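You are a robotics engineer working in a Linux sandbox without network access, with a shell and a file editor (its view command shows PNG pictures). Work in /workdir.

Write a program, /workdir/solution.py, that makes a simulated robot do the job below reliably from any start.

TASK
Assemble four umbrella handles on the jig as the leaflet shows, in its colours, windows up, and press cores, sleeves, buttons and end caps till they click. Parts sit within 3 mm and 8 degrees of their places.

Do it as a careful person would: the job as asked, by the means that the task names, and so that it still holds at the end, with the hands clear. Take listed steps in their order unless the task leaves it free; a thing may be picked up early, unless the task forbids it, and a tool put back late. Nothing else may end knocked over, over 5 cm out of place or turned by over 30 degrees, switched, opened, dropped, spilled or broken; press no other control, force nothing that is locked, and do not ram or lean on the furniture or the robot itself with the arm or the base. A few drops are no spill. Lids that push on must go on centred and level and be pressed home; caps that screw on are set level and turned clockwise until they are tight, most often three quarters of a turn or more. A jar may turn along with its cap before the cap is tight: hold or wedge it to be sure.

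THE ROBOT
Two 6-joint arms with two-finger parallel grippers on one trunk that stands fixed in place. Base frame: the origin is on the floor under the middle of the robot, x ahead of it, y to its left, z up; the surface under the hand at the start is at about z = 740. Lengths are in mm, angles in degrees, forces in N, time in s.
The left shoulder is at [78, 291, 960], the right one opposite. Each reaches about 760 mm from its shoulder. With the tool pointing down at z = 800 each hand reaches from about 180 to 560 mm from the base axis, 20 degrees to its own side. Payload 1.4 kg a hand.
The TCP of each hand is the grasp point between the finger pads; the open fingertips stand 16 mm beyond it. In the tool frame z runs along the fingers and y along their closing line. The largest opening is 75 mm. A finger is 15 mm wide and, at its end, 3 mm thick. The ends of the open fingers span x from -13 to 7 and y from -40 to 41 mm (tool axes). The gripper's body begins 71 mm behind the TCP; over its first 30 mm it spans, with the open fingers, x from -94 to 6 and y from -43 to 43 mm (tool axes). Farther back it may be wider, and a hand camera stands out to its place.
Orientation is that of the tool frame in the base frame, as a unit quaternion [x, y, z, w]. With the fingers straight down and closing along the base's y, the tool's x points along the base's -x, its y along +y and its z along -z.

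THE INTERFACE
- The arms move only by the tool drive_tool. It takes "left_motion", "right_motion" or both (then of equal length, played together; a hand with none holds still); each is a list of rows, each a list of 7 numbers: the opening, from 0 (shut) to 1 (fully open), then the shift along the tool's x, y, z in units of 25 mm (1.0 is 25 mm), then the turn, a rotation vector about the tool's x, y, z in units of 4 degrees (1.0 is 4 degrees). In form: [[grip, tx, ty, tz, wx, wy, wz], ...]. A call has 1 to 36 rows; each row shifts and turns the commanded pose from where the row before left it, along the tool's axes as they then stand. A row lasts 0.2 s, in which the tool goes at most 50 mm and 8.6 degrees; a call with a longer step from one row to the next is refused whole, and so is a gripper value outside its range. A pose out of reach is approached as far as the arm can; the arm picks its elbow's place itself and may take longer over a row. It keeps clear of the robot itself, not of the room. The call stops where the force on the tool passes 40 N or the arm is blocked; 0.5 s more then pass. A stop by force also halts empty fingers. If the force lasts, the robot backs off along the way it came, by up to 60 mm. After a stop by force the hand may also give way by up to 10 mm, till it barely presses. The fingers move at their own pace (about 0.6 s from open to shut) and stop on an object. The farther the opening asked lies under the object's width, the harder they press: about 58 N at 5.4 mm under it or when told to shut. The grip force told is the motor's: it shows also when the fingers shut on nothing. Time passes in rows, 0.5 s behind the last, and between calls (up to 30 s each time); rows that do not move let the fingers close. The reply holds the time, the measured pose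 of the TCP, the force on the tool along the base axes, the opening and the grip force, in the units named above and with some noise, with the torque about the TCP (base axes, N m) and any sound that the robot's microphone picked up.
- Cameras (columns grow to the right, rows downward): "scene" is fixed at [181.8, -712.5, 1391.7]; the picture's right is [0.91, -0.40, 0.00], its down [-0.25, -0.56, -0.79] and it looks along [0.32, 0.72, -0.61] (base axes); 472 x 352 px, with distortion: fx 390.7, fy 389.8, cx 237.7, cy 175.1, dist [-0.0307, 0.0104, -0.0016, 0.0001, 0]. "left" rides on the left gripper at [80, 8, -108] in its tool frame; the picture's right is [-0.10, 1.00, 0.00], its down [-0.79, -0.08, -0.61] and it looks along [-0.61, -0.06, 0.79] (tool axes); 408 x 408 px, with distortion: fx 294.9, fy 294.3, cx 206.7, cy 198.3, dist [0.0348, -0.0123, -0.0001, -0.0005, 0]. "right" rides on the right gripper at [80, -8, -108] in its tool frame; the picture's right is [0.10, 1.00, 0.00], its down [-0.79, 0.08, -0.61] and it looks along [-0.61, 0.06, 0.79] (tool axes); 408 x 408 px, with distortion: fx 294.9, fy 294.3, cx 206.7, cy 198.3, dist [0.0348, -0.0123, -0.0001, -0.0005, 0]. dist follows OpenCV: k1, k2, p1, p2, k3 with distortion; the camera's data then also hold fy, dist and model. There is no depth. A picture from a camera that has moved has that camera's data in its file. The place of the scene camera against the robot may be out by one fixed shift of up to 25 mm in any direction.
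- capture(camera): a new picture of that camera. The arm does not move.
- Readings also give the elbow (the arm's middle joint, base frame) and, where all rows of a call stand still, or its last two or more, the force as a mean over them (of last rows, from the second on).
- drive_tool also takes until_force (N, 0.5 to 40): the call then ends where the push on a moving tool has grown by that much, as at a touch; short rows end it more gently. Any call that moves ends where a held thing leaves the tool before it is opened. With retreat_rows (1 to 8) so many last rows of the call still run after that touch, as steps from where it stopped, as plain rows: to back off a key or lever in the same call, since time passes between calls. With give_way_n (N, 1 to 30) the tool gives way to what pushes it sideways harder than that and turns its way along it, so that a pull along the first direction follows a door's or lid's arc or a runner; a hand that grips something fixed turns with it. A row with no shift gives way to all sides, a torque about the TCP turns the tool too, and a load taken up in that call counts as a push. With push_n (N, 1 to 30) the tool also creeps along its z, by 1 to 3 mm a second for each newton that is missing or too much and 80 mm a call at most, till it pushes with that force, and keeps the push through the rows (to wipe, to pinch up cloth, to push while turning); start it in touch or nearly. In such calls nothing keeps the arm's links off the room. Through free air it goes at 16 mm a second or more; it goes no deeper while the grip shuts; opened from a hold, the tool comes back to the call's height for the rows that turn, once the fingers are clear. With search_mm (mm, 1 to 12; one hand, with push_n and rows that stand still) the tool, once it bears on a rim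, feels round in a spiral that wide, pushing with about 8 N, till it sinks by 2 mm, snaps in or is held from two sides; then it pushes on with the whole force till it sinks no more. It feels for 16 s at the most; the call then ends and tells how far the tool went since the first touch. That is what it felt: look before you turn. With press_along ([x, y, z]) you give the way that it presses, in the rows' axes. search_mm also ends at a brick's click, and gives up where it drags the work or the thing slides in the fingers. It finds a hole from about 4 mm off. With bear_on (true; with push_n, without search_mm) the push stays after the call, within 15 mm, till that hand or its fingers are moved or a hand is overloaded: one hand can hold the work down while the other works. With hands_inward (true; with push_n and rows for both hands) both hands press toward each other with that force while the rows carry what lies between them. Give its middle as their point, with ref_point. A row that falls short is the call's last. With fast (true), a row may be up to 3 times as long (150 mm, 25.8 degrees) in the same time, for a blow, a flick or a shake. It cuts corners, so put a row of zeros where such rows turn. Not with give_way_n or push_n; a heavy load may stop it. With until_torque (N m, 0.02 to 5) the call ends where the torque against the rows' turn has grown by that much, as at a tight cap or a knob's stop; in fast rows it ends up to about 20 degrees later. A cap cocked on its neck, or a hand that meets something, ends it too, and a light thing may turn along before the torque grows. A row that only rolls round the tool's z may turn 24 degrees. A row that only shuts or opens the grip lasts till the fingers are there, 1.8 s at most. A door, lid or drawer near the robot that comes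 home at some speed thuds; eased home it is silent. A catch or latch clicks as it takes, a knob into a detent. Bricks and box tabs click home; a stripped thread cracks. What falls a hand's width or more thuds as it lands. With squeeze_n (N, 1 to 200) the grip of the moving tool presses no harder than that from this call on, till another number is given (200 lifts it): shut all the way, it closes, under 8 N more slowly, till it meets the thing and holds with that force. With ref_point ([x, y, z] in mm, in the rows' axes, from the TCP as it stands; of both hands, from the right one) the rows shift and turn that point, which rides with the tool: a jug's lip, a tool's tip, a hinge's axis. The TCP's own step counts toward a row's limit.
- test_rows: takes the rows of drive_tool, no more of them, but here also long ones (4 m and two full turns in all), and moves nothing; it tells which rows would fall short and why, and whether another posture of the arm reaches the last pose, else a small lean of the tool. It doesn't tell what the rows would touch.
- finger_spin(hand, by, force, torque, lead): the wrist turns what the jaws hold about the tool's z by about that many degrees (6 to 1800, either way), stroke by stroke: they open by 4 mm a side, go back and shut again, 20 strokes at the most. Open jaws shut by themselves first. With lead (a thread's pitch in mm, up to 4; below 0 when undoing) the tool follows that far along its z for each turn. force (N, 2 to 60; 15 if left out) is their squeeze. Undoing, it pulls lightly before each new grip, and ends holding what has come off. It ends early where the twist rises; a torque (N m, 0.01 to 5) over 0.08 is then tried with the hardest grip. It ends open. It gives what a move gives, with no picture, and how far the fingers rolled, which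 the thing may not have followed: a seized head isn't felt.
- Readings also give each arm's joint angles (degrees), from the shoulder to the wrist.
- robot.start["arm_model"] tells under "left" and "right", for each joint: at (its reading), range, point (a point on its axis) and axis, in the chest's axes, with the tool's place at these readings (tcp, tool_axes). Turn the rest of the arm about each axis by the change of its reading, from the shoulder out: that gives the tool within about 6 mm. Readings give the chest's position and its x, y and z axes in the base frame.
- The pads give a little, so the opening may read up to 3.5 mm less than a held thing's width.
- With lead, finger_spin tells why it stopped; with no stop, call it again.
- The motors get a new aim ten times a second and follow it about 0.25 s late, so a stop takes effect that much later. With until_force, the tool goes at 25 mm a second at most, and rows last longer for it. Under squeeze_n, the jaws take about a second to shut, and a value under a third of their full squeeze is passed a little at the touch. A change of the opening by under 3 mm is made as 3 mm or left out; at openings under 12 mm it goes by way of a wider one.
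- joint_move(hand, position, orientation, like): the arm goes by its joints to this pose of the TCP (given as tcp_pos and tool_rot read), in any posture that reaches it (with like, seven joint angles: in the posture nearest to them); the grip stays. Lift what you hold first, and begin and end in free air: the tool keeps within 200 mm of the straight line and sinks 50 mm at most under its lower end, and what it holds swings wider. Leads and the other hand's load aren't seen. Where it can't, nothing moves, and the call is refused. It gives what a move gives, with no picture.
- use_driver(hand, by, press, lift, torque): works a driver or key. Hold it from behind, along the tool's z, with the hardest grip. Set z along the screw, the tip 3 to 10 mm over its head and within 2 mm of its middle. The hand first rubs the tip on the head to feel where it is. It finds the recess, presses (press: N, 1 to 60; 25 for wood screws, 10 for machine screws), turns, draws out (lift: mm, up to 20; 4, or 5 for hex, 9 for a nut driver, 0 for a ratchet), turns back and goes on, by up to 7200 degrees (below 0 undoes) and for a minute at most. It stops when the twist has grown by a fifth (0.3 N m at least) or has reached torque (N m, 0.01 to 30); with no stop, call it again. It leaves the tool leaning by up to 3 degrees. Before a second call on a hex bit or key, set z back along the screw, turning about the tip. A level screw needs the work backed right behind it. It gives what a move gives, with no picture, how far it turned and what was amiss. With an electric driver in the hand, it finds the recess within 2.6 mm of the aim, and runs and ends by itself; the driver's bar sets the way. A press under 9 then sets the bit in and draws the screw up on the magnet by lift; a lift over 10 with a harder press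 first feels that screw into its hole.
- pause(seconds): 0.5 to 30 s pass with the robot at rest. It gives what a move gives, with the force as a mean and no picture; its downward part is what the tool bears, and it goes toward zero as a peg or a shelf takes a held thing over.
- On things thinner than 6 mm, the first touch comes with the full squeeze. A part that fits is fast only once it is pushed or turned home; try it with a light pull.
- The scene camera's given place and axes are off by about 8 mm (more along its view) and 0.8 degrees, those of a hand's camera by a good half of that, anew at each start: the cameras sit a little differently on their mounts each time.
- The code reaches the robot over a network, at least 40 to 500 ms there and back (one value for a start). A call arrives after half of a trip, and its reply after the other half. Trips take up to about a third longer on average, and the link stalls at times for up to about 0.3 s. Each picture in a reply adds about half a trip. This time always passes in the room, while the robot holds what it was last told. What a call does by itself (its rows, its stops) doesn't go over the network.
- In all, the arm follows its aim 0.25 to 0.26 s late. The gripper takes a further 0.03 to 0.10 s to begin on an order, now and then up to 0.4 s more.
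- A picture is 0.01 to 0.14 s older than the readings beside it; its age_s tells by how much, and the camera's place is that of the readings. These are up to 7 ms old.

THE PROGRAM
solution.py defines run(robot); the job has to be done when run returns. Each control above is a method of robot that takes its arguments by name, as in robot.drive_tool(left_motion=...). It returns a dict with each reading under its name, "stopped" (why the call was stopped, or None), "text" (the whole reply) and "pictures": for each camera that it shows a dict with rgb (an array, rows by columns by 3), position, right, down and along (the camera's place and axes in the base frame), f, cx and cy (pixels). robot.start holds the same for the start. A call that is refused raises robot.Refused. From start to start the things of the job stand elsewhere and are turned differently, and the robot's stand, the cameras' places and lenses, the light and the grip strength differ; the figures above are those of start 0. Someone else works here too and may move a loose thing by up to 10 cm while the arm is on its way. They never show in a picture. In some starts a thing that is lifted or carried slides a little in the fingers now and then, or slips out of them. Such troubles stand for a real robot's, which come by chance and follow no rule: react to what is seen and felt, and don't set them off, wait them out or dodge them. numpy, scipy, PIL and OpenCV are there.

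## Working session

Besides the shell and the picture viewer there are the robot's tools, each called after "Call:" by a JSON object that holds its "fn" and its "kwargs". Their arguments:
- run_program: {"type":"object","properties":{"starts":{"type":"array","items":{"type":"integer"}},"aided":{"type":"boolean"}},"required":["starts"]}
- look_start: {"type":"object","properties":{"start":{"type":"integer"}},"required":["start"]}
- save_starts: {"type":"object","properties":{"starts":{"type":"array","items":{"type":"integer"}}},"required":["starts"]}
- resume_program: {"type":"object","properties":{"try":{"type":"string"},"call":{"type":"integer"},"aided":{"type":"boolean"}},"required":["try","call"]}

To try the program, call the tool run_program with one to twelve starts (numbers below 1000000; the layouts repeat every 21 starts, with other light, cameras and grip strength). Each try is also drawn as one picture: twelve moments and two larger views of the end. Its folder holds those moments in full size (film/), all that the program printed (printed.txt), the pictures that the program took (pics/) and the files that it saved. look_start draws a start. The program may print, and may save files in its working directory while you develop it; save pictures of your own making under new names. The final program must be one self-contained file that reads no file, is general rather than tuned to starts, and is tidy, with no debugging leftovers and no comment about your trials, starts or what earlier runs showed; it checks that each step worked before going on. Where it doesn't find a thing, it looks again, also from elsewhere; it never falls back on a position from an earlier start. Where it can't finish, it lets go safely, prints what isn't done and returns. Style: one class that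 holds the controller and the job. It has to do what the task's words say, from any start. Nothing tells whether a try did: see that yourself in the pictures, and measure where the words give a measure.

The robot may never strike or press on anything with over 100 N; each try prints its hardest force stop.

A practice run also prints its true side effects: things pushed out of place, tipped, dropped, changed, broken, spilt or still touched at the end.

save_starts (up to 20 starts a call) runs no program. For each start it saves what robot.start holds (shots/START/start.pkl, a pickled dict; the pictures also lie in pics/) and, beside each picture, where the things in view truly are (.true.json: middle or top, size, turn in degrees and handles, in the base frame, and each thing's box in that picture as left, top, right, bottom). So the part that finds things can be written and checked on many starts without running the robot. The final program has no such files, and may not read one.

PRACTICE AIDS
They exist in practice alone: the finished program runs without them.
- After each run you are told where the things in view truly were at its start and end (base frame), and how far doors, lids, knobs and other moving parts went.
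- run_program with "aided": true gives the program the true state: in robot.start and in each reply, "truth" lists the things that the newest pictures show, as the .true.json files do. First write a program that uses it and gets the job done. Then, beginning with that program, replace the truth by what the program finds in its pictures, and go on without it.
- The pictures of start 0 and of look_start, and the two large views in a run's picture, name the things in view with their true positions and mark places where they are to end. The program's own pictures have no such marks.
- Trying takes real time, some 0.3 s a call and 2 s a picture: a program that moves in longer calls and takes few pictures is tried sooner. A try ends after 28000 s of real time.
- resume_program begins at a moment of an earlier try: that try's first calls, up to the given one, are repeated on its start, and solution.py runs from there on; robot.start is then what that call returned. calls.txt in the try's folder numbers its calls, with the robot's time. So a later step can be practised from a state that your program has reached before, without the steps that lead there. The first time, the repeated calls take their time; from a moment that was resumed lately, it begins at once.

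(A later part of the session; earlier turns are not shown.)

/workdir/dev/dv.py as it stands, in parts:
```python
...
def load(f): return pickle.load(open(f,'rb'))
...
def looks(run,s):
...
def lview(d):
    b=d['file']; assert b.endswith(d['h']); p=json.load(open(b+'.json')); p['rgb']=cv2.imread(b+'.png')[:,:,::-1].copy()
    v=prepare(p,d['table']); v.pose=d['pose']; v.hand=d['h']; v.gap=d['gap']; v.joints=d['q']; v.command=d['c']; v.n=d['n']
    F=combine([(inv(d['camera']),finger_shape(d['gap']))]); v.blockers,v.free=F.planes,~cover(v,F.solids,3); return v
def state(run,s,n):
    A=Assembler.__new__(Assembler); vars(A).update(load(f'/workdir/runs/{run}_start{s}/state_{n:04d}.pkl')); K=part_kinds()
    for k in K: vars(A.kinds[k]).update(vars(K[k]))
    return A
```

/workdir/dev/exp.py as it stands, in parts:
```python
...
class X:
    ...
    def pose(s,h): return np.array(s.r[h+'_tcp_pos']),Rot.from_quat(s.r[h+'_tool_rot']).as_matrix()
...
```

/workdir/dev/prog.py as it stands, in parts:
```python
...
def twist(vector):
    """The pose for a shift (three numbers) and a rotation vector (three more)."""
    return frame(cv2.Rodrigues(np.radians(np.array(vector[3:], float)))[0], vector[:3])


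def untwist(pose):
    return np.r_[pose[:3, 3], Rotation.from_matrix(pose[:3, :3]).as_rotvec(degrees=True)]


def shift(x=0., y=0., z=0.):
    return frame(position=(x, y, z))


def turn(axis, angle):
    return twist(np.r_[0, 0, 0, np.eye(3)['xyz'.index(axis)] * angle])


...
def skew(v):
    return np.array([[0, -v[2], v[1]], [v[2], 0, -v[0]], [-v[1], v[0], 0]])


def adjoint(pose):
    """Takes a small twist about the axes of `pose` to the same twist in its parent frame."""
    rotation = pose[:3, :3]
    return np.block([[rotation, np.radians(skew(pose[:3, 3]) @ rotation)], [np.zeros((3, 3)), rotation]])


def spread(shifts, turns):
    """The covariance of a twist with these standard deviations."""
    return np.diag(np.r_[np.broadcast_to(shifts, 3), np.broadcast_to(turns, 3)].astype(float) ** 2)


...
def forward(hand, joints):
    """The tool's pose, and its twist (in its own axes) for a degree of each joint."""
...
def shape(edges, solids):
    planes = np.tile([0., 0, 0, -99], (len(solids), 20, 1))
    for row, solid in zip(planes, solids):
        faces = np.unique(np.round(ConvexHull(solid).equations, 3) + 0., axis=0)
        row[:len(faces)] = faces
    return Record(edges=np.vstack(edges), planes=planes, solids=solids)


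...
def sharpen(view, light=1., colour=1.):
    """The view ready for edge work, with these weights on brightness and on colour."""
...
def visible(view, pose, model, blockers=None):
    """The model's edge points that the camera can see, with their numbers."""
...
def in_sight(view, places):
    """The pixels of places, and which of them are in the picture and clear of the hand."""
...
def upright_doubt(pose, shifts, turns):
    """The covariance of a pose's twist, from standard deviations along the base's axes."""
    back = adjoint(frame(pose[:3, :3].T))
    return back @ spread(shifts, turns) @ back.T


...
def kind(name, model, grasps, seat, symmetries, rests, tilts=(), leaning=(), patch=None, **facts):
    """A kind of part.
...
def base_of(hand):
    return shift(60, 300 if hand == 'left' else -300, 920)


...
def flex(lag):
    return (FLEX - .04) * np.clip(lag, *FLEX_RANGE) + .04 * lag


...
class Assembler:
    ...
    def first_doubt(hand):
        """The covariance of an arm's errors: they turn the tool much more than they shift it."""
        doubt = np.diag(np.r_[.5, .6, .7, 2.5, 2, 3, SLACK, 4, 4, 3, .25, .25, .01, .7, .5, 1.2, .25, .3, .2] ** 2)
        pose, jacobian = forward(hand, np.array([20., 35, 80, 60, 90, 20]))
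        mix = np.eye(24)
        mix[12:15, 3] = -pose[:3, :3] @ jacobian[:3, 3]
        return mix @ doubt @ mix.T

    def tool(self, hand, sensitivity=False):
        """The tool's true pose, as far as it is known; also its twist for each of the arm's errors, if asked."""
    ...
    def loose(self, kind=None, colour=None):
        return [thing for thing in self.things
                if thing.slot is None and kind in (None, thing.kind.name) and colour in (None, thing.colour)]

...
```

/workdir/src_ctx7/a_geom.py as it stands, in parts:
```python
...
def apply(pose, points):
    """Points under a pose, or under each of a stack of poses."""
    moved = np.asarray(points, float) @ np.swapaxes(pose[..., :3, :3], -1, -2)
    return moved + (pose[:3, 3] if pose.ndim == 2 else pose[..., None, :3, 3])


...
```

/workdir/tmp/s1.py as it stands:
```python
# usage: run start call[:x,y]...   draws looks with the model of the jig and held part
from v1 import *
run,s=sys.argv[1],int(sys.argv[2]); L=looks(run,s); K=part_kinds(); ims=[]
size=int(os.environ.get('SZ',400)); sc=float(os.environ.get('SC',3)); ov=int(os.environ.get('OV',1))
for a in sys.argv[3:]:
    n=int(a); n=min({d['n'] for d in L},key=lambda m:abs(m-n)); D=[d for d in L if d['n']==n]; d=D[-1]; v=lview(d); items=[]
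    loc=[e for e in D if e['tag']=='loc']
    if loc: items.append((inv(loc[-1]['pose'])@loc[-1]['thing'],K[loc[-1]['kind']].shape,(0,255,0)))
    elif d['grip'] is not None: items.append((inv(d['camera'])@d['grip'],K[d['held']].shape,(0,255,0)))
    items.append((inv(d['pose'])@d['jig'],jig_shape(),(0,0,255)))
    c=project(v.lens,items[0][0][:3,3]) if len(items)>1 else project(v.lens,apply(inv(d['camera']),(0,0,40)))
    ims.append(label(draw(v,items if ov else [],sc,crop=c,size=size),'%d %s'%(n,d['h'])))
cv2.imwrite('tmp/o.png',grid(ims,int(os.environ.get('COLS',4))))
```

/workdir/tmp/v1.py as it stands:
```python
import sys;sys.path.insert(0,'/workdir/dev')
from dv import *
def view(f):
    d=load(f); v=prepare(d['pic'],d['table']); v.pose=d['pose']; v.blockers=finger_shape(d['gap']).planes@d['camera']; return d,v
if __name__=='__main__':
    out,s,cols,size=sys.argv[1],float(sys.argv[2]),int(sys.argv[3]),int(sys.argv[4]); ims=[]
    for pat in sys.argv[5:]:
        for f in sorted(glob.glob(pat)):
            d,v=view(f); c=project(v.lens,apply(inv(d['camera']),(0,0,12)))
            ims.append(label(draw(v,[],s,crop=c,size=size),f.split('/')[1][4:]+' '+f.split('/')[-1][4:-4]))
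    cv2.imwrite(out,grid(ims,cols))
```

```bash
cd /workdir && f=runs/025_start36/out.txt; sed -n '/== clear  call 73/,/== clear  call 141/p' $f | cut -c1-230 | grep -v "jig\[" ; sed -n '/== clear  call 854/,/== sleeve 0/p' $f | cut -c1-170 | grep -v "^      "| head -30; grep REPLY $f | grep -v snap | cut -c1-200 | head
```

```text
== clear  call 73 t 139 cpu 18 MB 287
  inspect[73+4] black button (516 197 752) yaw 90 tilt 1 s0.79 -> (517 201 751) yaw 89 tilt 1 s0.87 | true black button (511 216 752) yaw 90.0 tilt 0
  stage? black button (517 201 751) yaw 89 tilt 1 s0.87 direct None
  pick[77] left cost 13.7 w 17.1 open 25.1 [ -2.6   9.1  13.4 -27.9 -43.7 -79.1] tool [  9. -48.   4.]
   locate[79] button Q 0.86 [ 2.59  1.33 -2.18  0.42 -2.98 -0.23]  | true black button (511 216 752) yaw 90.0 tilt 0
   locate[81] button Q 0.87 [ 0.44 -0.36 -0.97  0.34 -0.71  0.96]  | true black button (511 216 752) yaw 90.0 tilt 0
   locate[83] button Q 0.83 [ 0.51  0.25 -2.27  0.35 -0.33  0.5 ]  | true black button (511 216 752) yaw 90.0 tilt 0
   [88] REPLY stopped in row 2 (left hand): the force on the tool passed its limit at 40 N (the readings are from after the stop); the commanded pose is now the measured one
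Trying again: the arm met something on its way
   in step < settle < pick < shift_aside < clear_jig < persist call 88
== clear  call 90 t 202 cpu 44 MB 287
  inspect[90+6] black button (516 205 746) yaw 90 tilt 4 s0.87 -> (516 200 753) yaw 86 tilt 2 s0.85 | true black button (511 216 752) yaw 90.0 tilt 0
  stage? black button (516 200 753) yaw 86 tilt 2 s0.85 direct None
  pick[96] left cost 9.5 w 19.2 open 33.2 [ -6.8   9.5  10.9 -22.4 -45.3 -53.1] tool [ 13. -47.  28.]
   locate[98] button Q 0.58 [ 0.97  1.41 -3.34  1.69 -1.61 -1.06]  | true black button (511 216 752) yaw 90.0 tilt 0
   locate[100] button Q 0.60 [ 1.86 -0.25 -1.11  0.44 -0.84  0.39]  | true black button (511 216 752) yaw 90.0 tilt 0
   locate[102] button Q 0.64 [ 0.84  0.02 -0.74  0.44 -0.58  0.65]  | true black button (511 216 752) yaw 90.0 tilt 0
   settle 49.97 in 6
Trying again: the fingers do not get round the button
   in pick < shift_aside < clear_jig < persist call 108
== clear  call 110 t 254 cpu 68 MB 287
  inspect[110+4] black button (515 204 748) yaw 86 tilt 3 s0.85 -> (520 199 752) yaw 85 tilt 3 s0.69 | true black button (511 216 752) yaw 90.0 tilt 0
  stage? black button (520 199 752) yaw 85 tilt 3 s0.69 direct None
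  pick[114] left cost 20.7 w 19.0 open 27.0 [ -6.9   9.9  10.6 -24.2 -46.5 -51.4] tool [ 13. -47.  28.]
   locate[116] button Q 0.60 [ 1.97  6.04 -2.28  0.28 -1.84 -0.12]  | true black button (511 216 752) yaw 90.0 tilt 0
   locate[118] button Q 0.61 [ 0.52 -0.74 -1.87  0.05 -1.1   1.12]  | true black button (511 216 752) yaw 90.0 tilt 0
   [119] REPLY stopped in row 9 (left hand): the force on the tool passed its limit at 40 N (the readings are from after the stop); the commanded pose is now the measured one
Trying again: the arm met something on its way
   in steer < move < pick < shift_aside < clear_jig < persist call 119
== clear  call 121 t 297 cpu 93 MB 287
  inspect[121+6] black button (515 202 748) yaw 86 tilt 3 s0.69 -> (519 199 752) yaw 82 tilt 2 s0.72 | true black button (511 216 752) yaw 90.0 tilt 0
  stage? black button (519 199 752) yaw 82 tilt 2 s0.72 direct None
  pick[127] left cost 21.2 w 15.5 open 23.5 [ -6.    4.6  14.6 -16.3  18.4 155. ] tool [  19.   -3. -120.]
   locate[129] button Q 0.82 [0.85 0.53 2.06 0.19 1.41 3.91]  | true black button (511 216 752) yaw 90.0 tilt 0
   locate[131] button Q 0.84 [ 0.72  1.16  0.01 -0.3   1.46  0.42]  | true black button (511 216 752) yaw 90.0 tilt 0
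   locate[133] button Q 0.85 [ 1.51 -0.61  0.5   0.23  1.08 -0.  ]  | true black button (511 216 752) yaw 90.0 tilt 0
   settle 48.89 in 6
Trying again: the fingers do not get round the button
   in pick < shift_aside < clear_jig < persist call 139
== clear  call 141 t 354 cpu 119 MB 287
== clear  call 854 t 1556 cpu 404 MB 288
  inspect[854+12] black button (516 188 752) yaw 88 tilt 3 s0.70 -> NONE | true black button (511 216 752) yaw 90.0 tilt 0
STOCK call 911 fixtures [[344.0, -222.0, 745.0], [357.0, 409.0, 745.0], 'tray (453 -212 749) yaw -2 tilt 0', [541.0, 458.0, 745.0], [699.0, 715.0, 880.0], [718.0, 37.0, 8
  inspect[911+14] white button (480 -56 748) yaw 3 tilt 0 s0.56 -> NONE | true white button (511 114 752) yaw 4.0 tilt 0
FIND_ALL False
== clear  call 925 t 1680 cpu 414 MB 288
  inspect[925+4] black button (510 90 753) yaw -177 tilt 2 s0.79 -> (510 89 752) yaw 179 tilt 2 s0.53 | true white button (511 114 752) yaw 4.0 tilt 0
  stage? black button (510 89 752) yaw 179 tilt 2 s0.53 direct None
Trying again: no hand can take the button
   in shift_aside < clear_jig < persist call 929
== clear  call 931 t 1725 cpu 501 MB 288
  inspect[931+4] black button (510 89 752) yaw 179 tilt 2 s0.53 -> (511 93 753) yaw -179 tilt 2 s0.78 | true white button (511 114 752) yaw 4.0 tilt 0
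  stage? black button (511 93 753) yaw -179 tilt 2 s0.78 direct None
  pick[935] right cost 28.7 w 11.6 open 19.6 [ 13.5  -1.8   8.8  69.4  -9.  156.1] tool [ -4. -48.  -9.]
   locate[938] button Q 0.59 [ 0.27 -0.82  0.69 -0.92  0.66  0.04]  | true white button (511 114 752) yaw 4.0 tilt 0
   locate[940] button Q 0.65 [-0.53  1.94 -0.43  0.24  0.14 -0.07]  | true white button (511 114 752) yaw 4.0 tilt 0
   locate[942] button Q 0.52 [ 0.77 -1.54  0.49  2.88 -0.69 -0.85]  | true white button (511 115 752) yaw 2.0 tilt 0
   settle 4.98 in 6
   grip[951] gap 10.1 Q 0.59 [-0.57  0.17  0.57  0.1  -0.59 -0.06] 
   settle 2.32 in 2
  STAGED black button (309 66 743) yaw -105 tilt 2 s0.78 call 959
== sleeve 0  call 959 t 1800 cpu 587 MB 288
   [88] REPLY stopped in row 2 (left hand): the force on the tool passed its limit at 40 N (the readings are from after the stop); the commanded pose is now the measured one
   [119] REPLY stopped in row 9 (left hand): the force on the tool passed its limit at 40 N (the readings are from after the stop); the commanded pose is now the measured one
   [204] REPLY stopped in row 7 (left hand): the force on the tool passed its limit at 47 N (the readings are from after the stop); the commanded pose is now the measured one
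```

```bash
cd /workdir && SC=2 SZ=400 python tmp/s1.py 025 36 85 98 100 102 129 133 147 151 && cp tmp/o.png tmp/o1.png && SC=1 SZ=400 OV=0 python tmp/s1.py 025 29 271 274 276 281 289 297 305 314
```

```text
(no output)
```

View /workdir/tmp/o1.png

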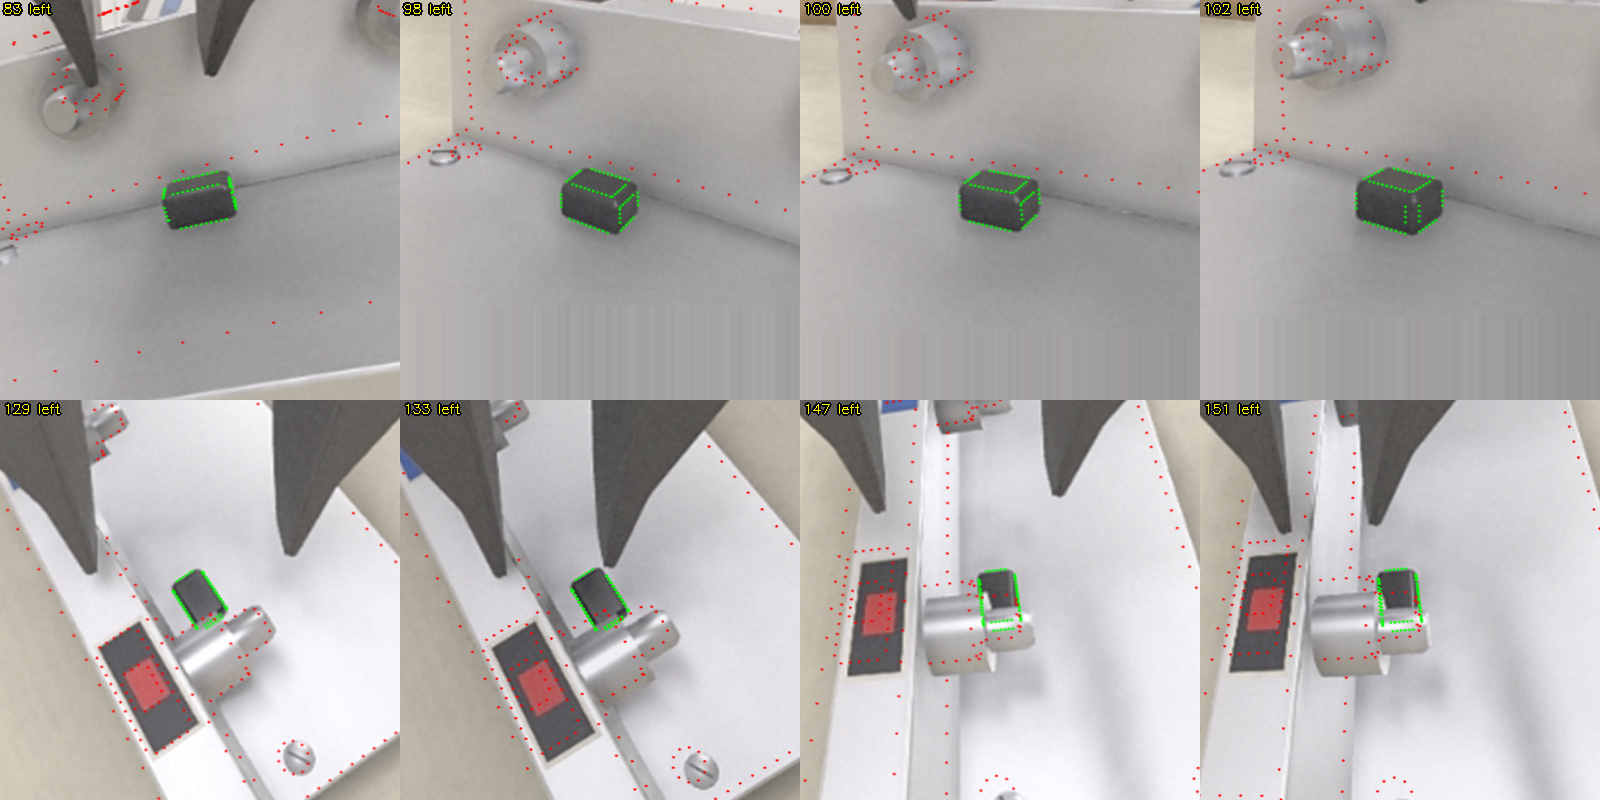

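View /workdir/tmp/o.png

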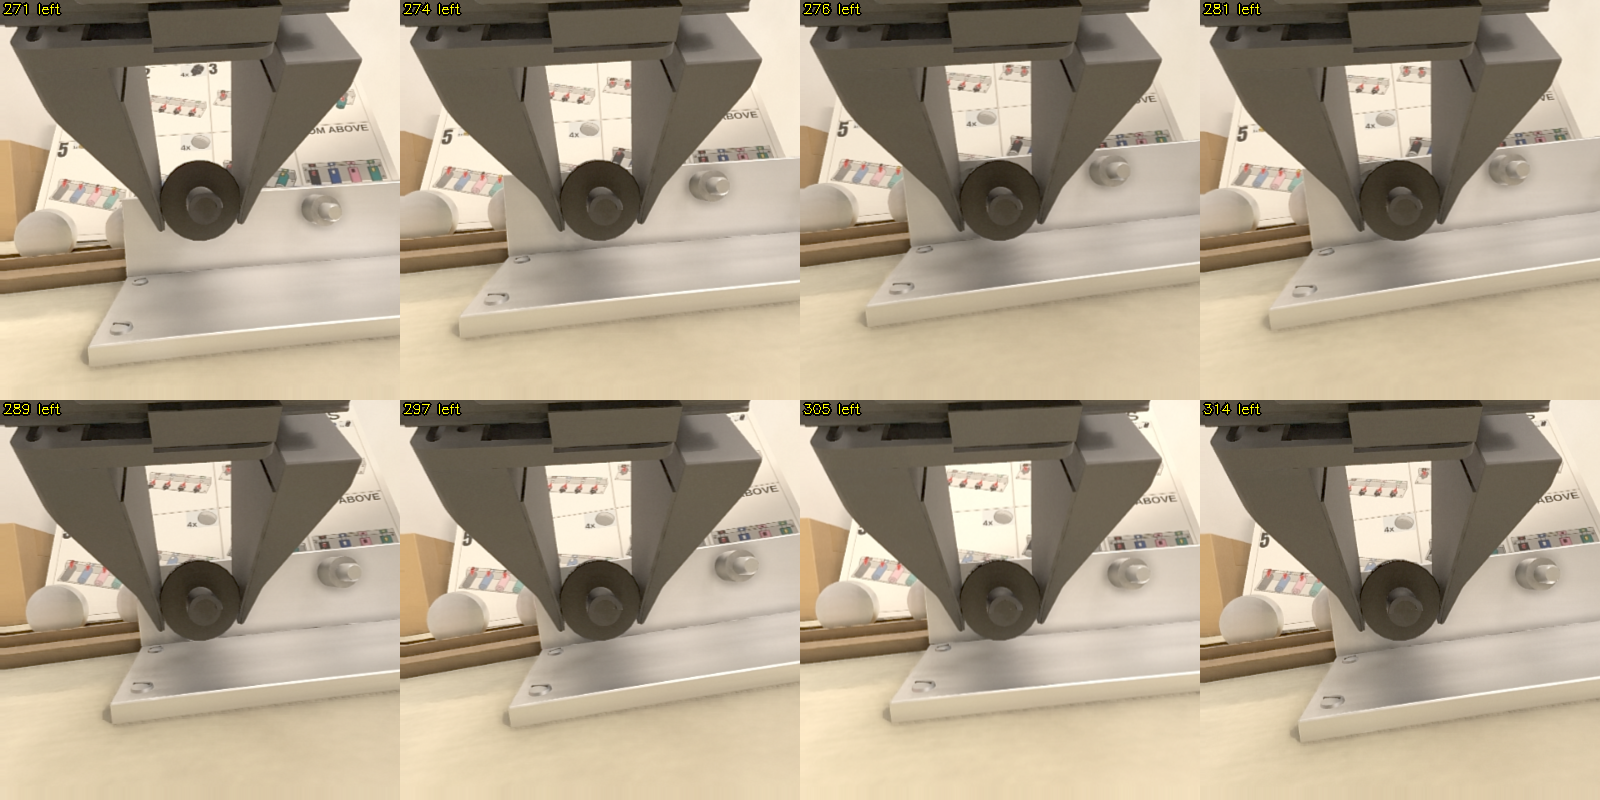

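```bash
cd /workdir && sed -n '1,119p' src/a_geom.py | grep -v '^$' | sed -n '8,100p'; cat > tmp/c1.py <<'EOF'
# dataset: fits of jig and things in all looks, with truth
from v1 import *
run=sys.argv[1]
for s in map(int,sys.argv[2:]):
    L=looks(run,s); R=L[0]['dir']; S=sorted(int(f[-8:-4]) for f in glob.glob(R+'/state_*.pkl')); out=[]; A=state(run,s,S[0]); cur=S[0]
    sv=load(sorted(glob.glob(R+'/survey_*'))[0]); last={}
    for d in L: last.setdefault(d['n'],[]).append(d)
    for n,D in last.items():
        d=D[-1]
        if n>1100: break
        k=max([m for m in S if m<n],default=S[0])
        if k!=cur: A=state(run,s,k); cur=k
        a=A.arms[d['h']]; early=n<S[0]
        if early:
            d=dict(d,camera=a.camera,table=a.table); a.joints=a.anchor=d['q']; a.command=d['c']; E=A.errors.copy(); A.errors[a.span][PLAY]=0; d['pose']=A.tool(d['h'])@a.camera; d['jig']=A.jig; A.errors=E
        elif d['held'] and d['tag']!='jig': continue
        if d['held'] and out and out[-1]['held'] and n-out[-1]['n']<12: continue
        v=lview(d); sh=sharpen(v); M=[]; blk=A.kinds[d['held']].shape.planes@inv(inv(d['camera'])@d['grip']) if d['held'] else None
        G=inv(v.pose)@d['jig']
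        if len(visible(v,G,A.work,blk)[0])>120:
            r=fit(sh,A.work,G,upright_doubt(d['jig'],(8,8,8),(1.5,1.5,1.5)),blk,reach=6 if d['held'] else 22,widths=(5,4,3,2,1.4,1,1))
            if r.quality>.55: M.append(dict(name='jig',rel=r.pose,info=r.information,q=r.quality))
        for th in A.loose():
            if d['held'] or th.score<.7: continue
            loc=[e for e in D if e['tag']=='loc' and e['kind']==th.kind.name and norm((e['thing']-th.pose)[:3,3])<25]
            G=inv(v.pose)@(loc[0]['thing'] if loc else th.pose)
            if not(in_sight(v,apply(v.pose,G[:3,3]))[1] and norm(G[:3,3])<330 and len(visible(v,G,th.kind.shape)[0])>40): continue
            T=[t for t in d['truth'] if t['name'].endswith(th.kind.name) and th.colour in t['name']+'sprung black white']; T=sorted(T,key=lambda t:norm(t['centre']-th.pose[:3,3]))
            if not T or norm(T[0]['centre']-th.pose[:3,3])>30: continue
            r=fit(sharpen(v,*th.kind.contrast),th.kind.shape,G,upright_doubt(th.pose,(8,8,8),(2,2,3)),reach=4 if loc else 20)
            if r.quality>.55: M.append(dict(name=th.kind.name,rel=r.pose,info=r.information,q=r.quality,true=np.array(T[0]['centre'],float),est=th.pose.copy()))
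        if M: out.append(dict(n=n,h=d['h'],q=d['q'],c=d['c'],pose=d['pose'],jig=d['jig'],held=d['held'],early=early,M=M))
    pickle.dump(out,open(f'tmp/cal{run}_{s}.pkl','wb')); print(s,len(out),sum(len(o['M']) for o in out),sum(o['early'] for o in out),flush=True)
EOF
(python tmp/c1.py 025 28 31 36 38 39 & python tmp/c1.py 025 40 29 43 37 27; wait)
```

```text
from types import SimpleNamespace as Record
import cv2
import numpy as np
from numpy.linalg import inv, norm
from scipy.spatial import ConvexHull
from scipy.spatial.transform import Rotation
# ---------------------------------------------------------------------------------- poses
def frame(rotation=None, position=(0, 0, 0)):
    pose = np.eye(4)
    pose[:3, 3] = position
    if rotation is not None:
        pose[:3, :3] = rotation
    return pose
def twist(vector):
    """The pose for a shift (three numbers) and a rotation vector (three more)."""
    return frame(cv2.Rodrigues(np.radians(np.array(vector[3:], float)))[0], vector[:3])
def untwist(pose):
    return np.r_[pose[:3, 3], Rotation.from_matrix(pose[:3, :3]).as_rotvec(degrees=True)]
def shift(x=0., y=0., z=0.):
    return frame(position=(x, y, z))
def turn(axis, angle):
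    return twist(np.r_[0, 0, 0, np.eye(3)['xyz'.index(axis)] * angle])
def apply(pose, points):
    """Points under a pose, or under each of a stack of poses."""
    moved = np.asarray(points, float) @ np.swapaxes(pose[..., :3, :3], -1, -2)
    return moved + (pose[:3, 3] if pose.ndim == 2 else pose[..., None, :3, 3])
def unit(vectors):
    return vectors / (norm(vectors, axis=-1, keepdims=True) + 1e-12)
def skew(v):
    return np.array([[0, -v[2], v[1]], [v[2], 0, -v[0]], [-v[1], v[0], 0]])
def adjoint(pose):
    """Takes a small twist about the axes of `pose` to the same twist in its parent frame."""
    rotation = pose[:3, :3]
    return np.block([[rotation, np.radians(skew(pose[:3, 3]) @ rotation)], [np.zeros((3, 3)), rotation]])
def spread(shifts, turns):
    """The covariance of a twist with these standard deviations."""
    return np.diag(np.r_[np.broadcast_to(shifts, 3), np.broadcast_to(turns, 3)].astype(float) ** 2)
# ---------------------------------------------------------------------------------- arms
MIRROR = {'right': np.ones((4, 4)), 'left': np.outer([1, -1, 1, 1], [1, -1, 1, 1])}
AXES = np.array([[0, 0, 1], [0, 1, 0], [0, 1, 0], [0, 1, 0], [1, 0, 0], [0, 1, 0]], float)
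PIVOTS = np.array([[60, -300, 960], [80, -300, 960], [80, -300, 1224], [20, -300, 1469],
                   [20, -300, 1543], [20, -300, 1543]], float)
TOOL_AT_ZERO = frame([[1, 0, 0], [0, 0, 1], [0, -1, 0]], (64, -133.7, 1543))
LOWEST_JOINTS = np.array([-70, -60, 36, -84, 20, -113])
HIGHEST_JOINTS = np.array([100, 110, 168, 84, 160, 113])
DOWN = turn('y', 180)
def forward(hand, joints):
    """The tool's pose, and its twist (in its own axes) for a degree of each joint."""
    pose, axes, pivots = np.eye(4), [], []
    for axis, pivot, angle in zip(AXES, PIVOTS, joints):
        axes.append(pose[:3, :3] @ axis)
        pivots.append(apply(pose, pivot))
        rotation = cv2.Rodrigues(axis * np.radians(angle))[0]
        pose = pose @ frame(rotation, pivot - rotation @ pivot)
    pose = pose @ TOOL_AT_ZERO
    shifts = np.radians(np.cross(axes, pose[:3, 3] - pivots)) @ pose[:3, :3]
    signs = MIRROR[hand][0, :3]
    jacobian = np.c_[shifts * signs, np.array(axes) @ pose[:3, :3] * signs * signs[1]].T
    return pose * MIRROR[hand], jacobian
def inverse(hand, poses):
    """The joint angles for tool poses, and how many degrees they stay inside their limits."""
    poses = poses * MIRROR[hand]
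    x, y, z, tip = (poses[..., :3, i] for i in range(4))
    wrist = tip - 44 * x - 166.3 * z - PIVOTS[0]
    heading = np.arctan2(wrist[..., 1], wrist[..., 0])
    across = np.stack([-np.sin(heading), np.cos(heading), 0 * heading], -1)
    slope = np.arctan2(np.cos(heading) * z[..., 0] + np.sin(heading) * z[..., 1], z[..., 2])
    slope = (slope + np.pi / 2) % (2 * np.pi) - np.pi / 2
    out = np.hypot(wrist[..., 0], wrist[..., 1]) - 20 - 74 * np.sin(slope)
    up = wrist[..., 2] - 74 * np.cos(slope)
    upper, fore, kink = 264, np.hypot(60, 245), np.arctan2(60, 245)
    stretch = (out ** 2 + up ** 2 - upper ** 2 - fore ** 2) / (2 * upper * fore)
    bend = np.arccos(np.clip(stretch, -1, .96))
    shoulder = np.arctan2(out, up) - np.arctan2(fore * np.sin(bend), upper + fore * np.cos(bend))
    joints = np.degrees(np.stack([
        heading, shoulder, bend + kink, slope - shoulder - bend - kink,
        np.arccos(np.clip((across * z).sum(-1), -1, 1)),
        np.arctan2((across * x).sum(-1), (across * y).sum(-1))], -1))
    room = np.minimum(joints - LOWEST_JOINTS, HIGHEST_JOINTS - joints).min(-1)
    return joints, room - 60 * np.maximum(stretch - .96, 0)
40 169 331 55
28 178 317 55
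29 284 485 41
31 241 337 33
43 188 350 29
36 207 343 30
37 178 308 30
38 160 249 30
27 174 302 55
39 357 513 32
```

```bash
cd /workdir && cat > tmp/c2.py <<'EOF'
from v1 import *
def model(A,o,e,extra=None):
    h=o['h']; a=A.arms[h]; q,c=o['q'],o['c']
    links=q+e[OFFSET]+sag(q)-flex(c-q)
    if extra is not None: links=links+extra(o)@e[24:]
    pose,jac=forward(h,links); pose=base_of(h)@twist(e[BASE])@inv(base_of(h))@pose@twist(e[TOOL])
    S=np.c_[jac,jac,adjoint(inv(pose)@base_of(h)),np.eye(6)]
    if extra is not None: S=np.c_[S,jac@extra(o)]
    return pose@a.camera,adjoint(inv(a.camera))@S
def rows(o,P,S,jig):
    r,J,C,lab=[],[],[],[]
    for m in o['M']:
        if m['name']=='jig':
            G=inv(P)@jig; r.append(untwist(inv(G)@m['rel'])); J.append(np.c_[-adjoint(inv(G))@S,np.eye(6)]); C.append(inv(m['info']+1e-3*np.eye(6))*2+spread(.2,.05))
        else:
            R=m['rel'][:3,:3]; p=apply(inv(P),m['true']); r.append(m['rel'][:3,3]-p)
            J.append(np.c_[-(S[:3]-np.radians(skew(p))@S[3:]),np.zeros((3,6))]); C.append(2*R@inv(m['info']+inv(spread(20,4)))[:3,:3]@R.T+.5*np.eye(3)+np.outer(p,p)*1e-4)
    from scipy.linalg import block_diag
    return np.concatenate(r),np.vstack(J),block_diag(*C)
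def solve(A,O,extra=None,sd=(),slack=SLACK):
    from scipy.linalg import block_diag
    n=24+len(sd); x=np.zeros(2*n+6); jig0=shift(*[round((v-o)/50)*50+o for v,o in zip(A.jig[:2,3],(23.6,20))],781.8)
    pri=inv(block_diag(*[block_diag(A.first_doubt(h),np.diag(np.square(sd))) if len(sd) else A.first_doubt(h) for h in HANDS],spread([3,3,.5],[.05,.05,.5])))
    for it in range(6):
        H=pri.copy(); g=-pri@x; chi=[]
        for o in O:
            k=HANDS.index(o['h']); P,S=model(A,o,x[k*n:k*n+n],extra); r,J,C=rows(o,P,S,jig0@twist(x[-6:]))
            C=C+J[:,PLAY]@np.diag(slack**2)@J[:,PLAY].T; F=np.zeros((len(r),len(x))); F[:,k*n:k*n+n]=J[:,:n]; F[:,k*n:k*n+n][:,PLAY]=0; F[:,-6:]=J[:,n:]
            W=inv(C); c=r@W@r/len(r); chi.append(c); w=1/(1+c/4) if it>1 else 1; H+=w*F.T@W@F; g+=w*F.T@W@r; o['P']=P
        x+=np.linalg.solve(H,g)
    return x,np.array(chi),jig0@twist(x[-6:])
def errs(O,key,align=True,sel=lambda o:True):
    E,T,Hh=[],[],[]
    for o in O:
        for m in o['M']:
            if m['name']!='jig' and sel(o):
                P=o[key]; p=apply(P,m['rel'][:3,3]); d=p-P[:3,3]; E.append(P[:3,3]+d*norm(m['true']-P[:3,3])/norm(d) if 0 else p); T.append(m['true'])
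    E,T=np.array(E),np.array(T)
    if align:
        a,b=E[:,:2]-E[:,:2].mean(0),T[:,:2]-T[:,:2].mean(0); ang=np.degrees(np.arctan2((a[:,0]*b[:,1]-a[:,1]*b[:,0]).sum(),(a*b).sum()))
        E=apply(turn('z',ang),E); E[:,:2]+=(T-E)[:,:2].mean(0)
    else: ang=0
    D=E-T; return 'xy %4.1f/%4.1f z %4.1f/%4.1f yaw %4.1f'%(*np.percentile(norm(D[:,:2],axis=1),[50,95]),*np.percentile(abs(D[:,2]),[50,95]),ang)
def first(run,s): return state(run,s,min(int(f[-8:-4]) for f in glob.glob(f'runs/{run}_start{s}/state_*.pkl')))
if __name__=='__main__':
  for s in map(int,sys.argv[1:]):
    O=load(f'tmp/cal025_{s}.pkl'); A=first('025',s); x,chi,jig=solve(A,O)
    print(s,'as run',errs(O,'pose'),'| oracle',errs(O,'P',False),'chi',np.percentile(chi,[50,90]),'off',x[:6],x[24:30])
EOF
python tmp/c2.py 28 31 36 38 39 40 29 43 37 27
```

```text
28 as run xy  3.2/ 8.2 z  2.0/ 6.4 yaw -0.7 | oracle xy  1.5/ 4.8 z  1.6/ 6.1 yaw  0.0 chi [0.43 0.98] off [ 0.64  0.91  0.   -0.35  2.91 -6.51] [0.84 0.73 0.54 3.42 1.72 0.45]
31 as run xy  2.5/ 6.0 z  2.4/ 6.4 yaw  0.2 | oracle xy  1.3/ 4.6 z  1.1/ 5.9 yaw  0.0 chi [0.3  0.78] off [-1.11  1.16 -0.06  1.14 -3.75 -0.83] [-0.13  0.64 -0.19 -0.92 -0.23 -3.15]
36 as run xy  3.9/ 8.1 z  1.9/ 5.7 yaw  2.2 | oracle xy  1.2/ 3.1 z  1.0/ 4.2 yaw  0.0 chi [0.39 0.91] off [ 0.21  1.1   0.73 -0.84  0.19  2.48] [-0.19  1.03  0.07  0.25 -0.99 -2.72]
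38 as run xy  4.3/10.3 z  2.3/ 7.0 yaw  2.1 | oracle xy  1.4/ 5.2 z  1.1/ 5.4 yaw  0.0 chi [0.39 1.33] off [-0.4   0.96  0.07  0.5  -1.05  2.68] [-0.68  1.07 -0.22  4.21 -2.41  1.05]
39 as run xy  5.1/10.2 z  2.6/ 7.6 yaw  0.9 | oracle xy  1.3/ 4.4 z  1.5/ 5.3 yaw  0.0 chi [0.38 2.79] off [-0.03  0.83  0.34  0.45 -0.76  1.47] [ 0.36  1.06 -1.93  7.69  0.36 -2.75]
40 as run xy  5.1/11.6 z  3.2/ 8.2 yaw -0.8 | oracle xy  1.4/ 5.6 z  1.5/ 5.7 yaw  0.0 chi [0.35 0.8 ] off [ 0.31  0.89  0.02 -2.66  1.17 -3.95] [ 0.42  0.97 -0.01 -0.34  1.16  2.18]
29 as run xy  3.5/ 7.5 z  2.4/ 7.9 yaw  0.8 | oracle xy  1.3/ 4.2 z  1.5/ 6.1 yaw  0.0 chi [0.36 0.86] off [0.49 0.82 0.53 1.93 1.38 0.05] [-0.1   1.27  0.58 -3.25 -0.9   1.56]
43 as run xy  3.3/ 8.4 z  1.6/ 6.0 yaw  0.8 | oracle xy  1.4/ 5.5 z  0.9/ 5.7 yaw  0.0 chi [0.5  1.83] off [-0.16  0.57 -0.13 -3.51 -0.86  0.65] [ 0.07  0.96 -0.69  2.96 -0.18  0.5 ]
37 as run xy  4.0/ 7.4 z  2.1/ 5.8 yaw  0.2 | oracle xy  1.3/ 5.7 z  1.8/ 5.8 yaw  0.0 chi [0.45 0.83] off [-0.43  1.08  0.1  -1.25 -1.54  1.59] [ 0.4   1.02  0.57 -1.17  1.25  1.7 ]
27 as run xy  3.0/ 7.1 z  2.5/ 7.0 yaw  0.3 | oracle xy  1.4/ 4.8 z  1.8/ 6.3 yaw  0.0 chi [0.44 1.05] off [-0.09  1.01  0.79 -4.52 -0.57  2.31] [ 0.14  1.04  0.26  2.26 -0.52  0.87]
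```

```bash
cd /workdir && (python tmp/c1.py 024 0 11 21 32 14 & python tmp/c1.py 024 3 13 5 9 4; wait) >/dev/null 2>&1; cat > tmp/c3.py <<'EOF'
from c2 import *
from scipy.linalg import block_diag
SETS=[('025',s) for s in (28,31,36,38,39,40,29,43,37,27)]+[('024',s) for s in (0,11,21,32,14,3,13,5,9,4)]
def grav(o):
    h=o['h']; q=o['q']; pose,jac=forward(h,q); lev=-np.degrees(pose[2,:3]@jac[:3]); E=np.zeros((6,4))
    E[1,0]=(lev[1]-400)/400; E[2,1]=(lev[2]-250)/400; E[1,2]=np.sin(np.radians(q[1])); E[3,3]=np.sin(np.radians(q[1:4].sum())); return E
def info(A,O,x,jig0,extra,n):
    H=np.zeros((len(x),)*2); g=np.zeros(len(x)); tot=0
    for o in O:
        k=HANDS.index(o['h']); P,S=model(A,o,x[k*n:k*n+n],extra); r,J,C=rows(o,P,S,jig0@twist(x[-6:]))
        C=C+J[:,PLAY]@np.diag(SLACK**2)@J[:,PLAY].T; F=np.zeros((len(r),len(x))); F[:,k*n:k*n+n]=J[:,:n]; F[:,k*n:k*n+n][:,PLAY]=0; F[:,-6:]=J[:,n:]
        W=inv(C); c=r@W@r/len(r); w=1/(1+c/4); H+=w*F.T@W@F; g+=w*F.T@W@(r+F@x)
    return H,g
if __name__=='__main__':
    out=[]
    for run,s in SETS:
        O=load(f'tmp/cal{run}_{s}.pkl'); A=first(run,s)
        for a in A.arms.values(): a.anchor=a.joints
        x,chi,jig=solve(A,O,grav,[1,1,1,.5]); jig0=jig@inv(twist(x[-6:])); out.append((s,x,*info(A,O,x,jig0,grav,28)))
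    pickle.dump(out,open('tmp/em.pkl','wb'))
    keep=np.r_[0:6,12:28]
    for k in (0,1):
        X=np.array([o[1][28*k:28*k+28][keep] for o in out]); print(HANDS[k],'mean',X.mean(0)); print('   sd',X.std(0))
    print('jig',np.mean([o[1][-6:] for o in out],0),np.std([o[1][-6:] for o in out],0))
EOF
time python tmp/c3.py
```

```text
left mean [-0.11 -0.03  0.4  -0.46 -0.39  0.16  0.86  0.27  0.31  0.08 -0.46  0.   -0.01  0.18 -0.97  0.06 -0.09 -0.02 -0.26  0.41  0.67 -0.1 ]
   sd [0.41 0.37 0.3  2.14 1.5  2.32 8.96 2.67 1.13 0.13 0.27 0.   0.29 0.19 0.73 0.07 0.08 0.02 0.29 0.45 0.27 0.22]
right mean [ 0.09  0.08  0.28  0.21  0.04 -0.29  3.8  -0.13  0.71 -0.08 -0.34  0.    0.24  0.02 -1.01 -0.06 -0.14 -0.   -0.33  0.5   0.64  0.03]
   sd [ 0.33  0.3   0.69  2.96  1.02  2.07 10.49  1.96  2.48  0.15  0.25  0.    0.19  0.22  0.53  0.09  0.08  0.03  0.55  0.55  0.26  0.26]
jig [ 0.54  0.08 -0.55  0.01 -0.06  0.03] [0.11 0.17 0.3  0.03 0.04 0.04]
real	0m45.609s
user	0m45.490s
sys	0m0.066s
```

```bash
cd /workdir && cat > tmp/c4.py <<'EOF'
from c3 import *
D=load('tmp/em.pkl'); A=first('025',28); keep=np.r_[0:6,12:28]; n=22
sg=np.ones(22); sg[[7,9,11,13,15,17]]=-1
names='o0 o1 o2 o3 o4 o5 bx by bz brx bry brz tx ty tz trx try trz g1 g2 s1 s3'.split()
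def em(free,its=300,full=9):
    C=block_diag(A.first_doubt('right'),np.diag([1,1,1,.25]))[np.ix_(keep,keep)]; mu=np.zeros(n); fixed=[i for i in range(n) if names[i] not in free]
    for i in fixed: C[i]=C[:,i]=0; C[i,i]=1e-6
    idx=np.r_[keep,28+keep,56:62]; T=np.diag(np.r_[sg,np.ones(n+6)])
    for it in range(its):
        P=inv(block_diag(C,C,spread([.2,.2,.3],.05))); m0=np.r_[mu,mu,.5,0,-.5,0,0,0]; X=[];V=[]; ll=0
        for s,x,H,g in D:
            H=T@H[np.ix_(idx,idx)]@T; g=T@g[idx]; S=inv(H+P); m=S@(g+P@m0); X+=[m[:n],m[n:2*n]]; V+=[S[:n,:n],S[n:2*n,n:2*n]]
            ll+=.5*(m@(g+P@m0)-m0@P@m0+np.linalg.slogdet(S)[1]+np.linalg.slogdet(P)[1])
        X=np.array(X); mu=X.mean(0); C=np.cov(X.T,bias=True)+np.mean(V,0); M=np.eye(n); M[:full,:full]=1; C*=M
    print('ll %.1f'%ll); print(' '.join('%s %.2f/%.2f'%(a,m,s) for a,m,s in zip(names,mu,np.sqrt(np.diag(C))) if a in free))
    return mu,C
base=names[:18]
for ex in ([],['s1'],['g1','g2'],['g1','g2','s1','s3']): mu,C=em(base+ex)
mu,C=em(base+['s1','g1','g2'])
B=C[6:9,:6]@inv(C[:6,:6]); print('base on offsets\n',B,np.sqrt(np.diag(C[6:9,6:9]-B@C[:6,6:9]))); sd=np.sqrt(np.diag(C)); print((C/np.outer(sd,sd))[:6,:6])
pose,jac=forward('right',np.array([20.,35,80,60,90,20])); print(-pose[:3,:3]@jac[:3])
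EOF
python tmp/c4.py
```

```text
ll 292748.3
o0 -0.02/0.38 o1 1.08/0.17 o2 0.09/0.49 o3 -0.28/2.72 o4 -0.22/1.30 o5 -0.05/2.22 bx 1.49/10.05 by -0.67/2.42 bz 1.25/3.58 brx -0.01/0.13 bry -0.66/0.24 brz 0.00/0.01 tx -0.01/0.28 ty -0.08/0.21 tz -1.91/1.42 trx -0.06/0.06 try -0.12/0.06 trz 0.00/0.15
ll 292959.0
o0 -0.01/0.38 o1 0.25/0.29 o2 0.31/0.53 o3 -0.14/2.69 o4 -0.18/1.30 o5 -0.06/2.21 bx 2.25/9.89 by -0.25/2.38 bz -0.69/3.14 brx -0.05/0.13 bry -0.51/0.26 brz 0.00/0.01 tx -0.08/0.27 ty -0.10/0.19 tz -2.10/1.33 trx -0.06/0.07 try -0.11/0.07 trz 0.00/0.19 s1 0.46/0.14
ll 292889.6
o0 -0.01/0.38 o1 0.77/0.35 o2 0.20/0.59 o3 -0.18/2.66 o4 -0.19/1.30 o5 -0.04/2.22 bx 1.92/9.79 by -0.48/2.42 bz 0.05/2.11 brx -0.02/0.13 bry -0.59/0.26 brz 0.00/0.01 tx -0.08/0.23 ty -0.10/0.22 tz -1.96/0.55 trx -0.06/0.07 try -0.11/0.07 trz -0.01/0.08 g1 0.29/0.32 g2 -0.05/0.49
ll 293052.6
o0 -0.02/0.38 o1 0.08/0.30 o2 0.38/0.56 o3 -0.20/2.66 o4 -0.19/1.30 o5 -0.06/2.21 bx 2.23/9.85 by -0.17/2.38 bz 0.37/2.30 brx -0.06/0.14 bry -0.51/0.25 brz 0.00/0.01 tx 0.08/0.22 ty -0.11/0.20 tz -1.39/0.48 trx -0.07/0.07 try -0.10/0.06 trz 0.00/0.16 g1 -0.49/0.17 g2 0.64/0.06 s1 0.78/0.05 s3 -0.16/0.34
ll 293016.8
o0 -0.02/0.38 o1 0.10/0.34 o2 0.37/0.59 o3 -0.20/2.66 o4 -0.19/1.30 o5 -0.06/2.22 bx 2.22/9.79 by -0.17/2.39 bz 0.37/2.15 brx -0.06/0.14 bry -0.51/0.25 brz 0.00/0.01 tx 0.06/0.22 ty -0.11/0.21 tz -1.28/0.51 trx -0.07/0.07 try -0.11/0.07 trz 0.00/0.09 g1 -0.41/0.32 g2 0.50/0.49 s1 0.73/0.09
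base on offsets
 [[ 0.26  0.47  5.31  4.24 -0.1  -0.02]
 [-7.24  0.23  0.2  -0.03  3.16 -0.59]
 [ 2.68 -0.28  2.73 -0.25 -0.73 -0.17]] [0.33 0.23 0.52]
[[ 1.   -0.09 -0.01  0.01  0.96 -0.04]
 [-0.09  1.   -0.64  0.69 -0.16 -0.12]
 [-0.01 -0.64  1.   -0.61  0.01  0.23]
 [ 0.01  0.69 -0.61  1.   -0.02  0.05]
 [ 0.96 -0.16  0.01 -0.02  1.   -0.14]
 [-0.04 -0.12  0.23  0.05 -0.14  1.  ]]
[[ 2.63  1.24  4.79  3.99 -1.01  0.  ]
 [-6.45  0.45  1.74  1.45  2.72 -0.77]
 [-0.    6.61  3.96 -0.35  0.26 -0.02]]
```

```bash
cd /workdir && cat > tmp/c5.py <<'EOF'
from c3 import *
import io,contextlib
with contextlib.redirect_stdout(io.StringIO()):
    import c4
    mu,C=c4.em(c4.base+['s1','g1','g2','s3'])
keep,sg=c4.keep,c4.sg
def prior(kind,A):
    out=[]
    for h in HANDS:
        m=np.zeros(28); K=block_diag(A.first_doubt(h),1e-6*np.eye(4))
        if kind!='old':
            s=sg if h=='left' else np.ones(22); m[keep]=mu*s; K[np.ix_(keep,keep)]=(C*1.3+np.diag(np.r_[.1,.1,.1,.2,.2,.2,.7,.7,.7,.05,.05,.01,.2,.1,.3,.05,.05,.05,.05,.05,.05,.05])**2)*np.outer(s,s)
        out.append((m,K))
    return np.r_[out[0][0],out[1][0],np.zeros(6)],block_diag(out[0][1],out[1][1],spread([50,80,.5],[.05,.05,8]))
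def run_(A,O,x0,K,marks,jigs=99):
    n=28; E=[o for o in O if o['early']]; keys=sorted({tuple(m['true']) for o in E for m in o['M'] if m['name']!='jig'}) if marks else []
    x0=np.r_[x0,np.zeros(3*len(keys))]; P0=inv(block_diag(K,*[np.diag([900.,900,2])]*len(keys))); x=x0.copy(); jig0=shift(*[round((v-o)/50)*50+o for v,o in zip(A.jig[:2,3],(23.6,20))],781.8)
    for it in range(5):
        H=P0.copy(); g=P0@(x0-x); cnt=[0,0]
        for o in E:
            k=HANDS.index(o['h']); M=[m for m in o['M'] if (m['name']=='jig' and o['n']>40) or (marks and m['name']!='jig')]
            if not M: continue
            M=[m if m['name']=='jig' else dict(m,i=keys.index(tuple(m['true']))) for m in M]; M=[m if m['name']=='jig' else dict(m,true=m['true']+x[62+3*m['i']:][:3]) for m in M]
            P,S=model(A,o,x[k*n:k*n+n],grav); r,J,Cn=rows(dict(M=M),P,S,jig0@twist(x[56:62]))
            Cn=Cn+J[:,PLAY]@np.diag(SLACK**2)@J[:,PLAY].T; F=np.zeros((len(r),len(x))); F[:,k*n:k*n+n]=J[:,:n]; F[:,k*n:k*n+n][:,PLAY]=0; F[:,56:62]=J[:,n:]; i=0
            for m in M:
                if m['name']!='jig': F[i:i+3,62+3*m['i']:65+3*m['i']]=P[:3,:3].T
                i+=6 if m['name']=='jig' else 3
            W=inv(Cn); c=r@W@r/len(r); w=1/(1+c/4) if it>1 else 1; H+=w*F.T@W@F; g+=w*F.T@W@r
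        x+=np.linalg.solve(H,g)
    return x
def score(A,O,x,ref):
    E,T=[],[]
    for o in O:
        if o['early']: continue
        k=HANDS.index(o['h']); P=model(A,o,x[28*k:28*k+28],grav)[0]; Q=model(A,o,ref[28*k:28*k+28],grav)[0]; p=apply(inv(A.arms[o['h']].camera),(0,0,30)); E.append(apply(P,p)); T.append(apply(Q,p))
    E,T=np.array(E),np.array(T); a,b=E[:,:2]-E[:,:2].mean(0),T[:,:2]-T[:,:2].mean(0); ang=np.degrees(np.arctan2((a[:,0]*b[:,1]-a[:,1]*b[:,0]).sum(),(a*b).sum()))
    g=norm((T-E)[:,:2].mean(0)); E=apply(turn('z',ang),E); E[:,:2]+=(T-E)[:,:2].mean(0); D=E-T
    return np.r_[np.percentile(norm(D[:,:2],axis=1),[50,97]),np.percentile(abs(D[:,2]),[50,97]),abs(ang),g]
if __name__=='__main__':
    R={}
    for (run,s),d in zip(SETS,c4.D):
        O=load(f'tmp/cal{run}_{s}.pkl'); A=first(run,s)
        for kind in ('old','new'):
            for marks in (0,1): R.setdefault((kind,marks),[]).append(score(A,O,run_(A,O,*prior(kind,A),marks),d[1]))
    for k,v in R.items(): print(k,'mean',np.mean(v,0),'max',np.max(v,0))
    X=np.array([d[1] for d in c4.D]); print('left/right corr',[(c4.names[i],round(np.corrcoef(X[:,j],X[:,28+j])[0,1],2)) for i,j in enumerate(keep)])
EOF
time python tmp/c5.py
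```

```text
('old', 0) mean [0.83 2.17 0.83 2.78 0.17 3.74] max [2.36 7.18 1.17 4.47 0.42 7.45]
('old', 1) mean [0.76 1.98 0.73 2.36 0.15 3.  ] max [1.77 5.14 1.12 3.38 0.34 5.85]
('new', 0) mean [0.64 1.53 0.58 1.47 0.07 0.47] max [1.1  3.64 0.91 3.47 0.25 1.17]
('new', 1) mean [0.57 1.28 0.46 1.17 0.06 0.47] max [1.11 3.01 0.78 1.92 0.21 1.03]
left/right corr [('o0', np.float64(0.29)), ('o1', np.float64(-0.43)), ('o2', np.float64(0.03)), ('o3', np.float64(-0.2)), ('o4', np.float64(0.15)), ('o5', np.float64(-0.15)), ('bx', np.float64(-0.27)), ('by', np.float64(0.01)), ('bz', np.float64(-0.31)), ('brx', np.float64(-0.42)), ('bry', np.float64(0.44)), ('brz', np.float64(-0.27)), ('tx', np.float64(-0.09)), ('ty', np.float64(-0.38)), ('tz', np.float64(0.1)), ('trx', np.float64(0.46)), ('try', np.float64(0.49)), ('trz', np.float64(-0.44)), ('g1', np.float64(-0.01)), ('g2', np.float64(0.16)), ('s1', np.float64(-0.11)), ('s3', np.float64(0.33))]
real	0m54.580s
user	0m54.511s
sys	0m0.040s
```

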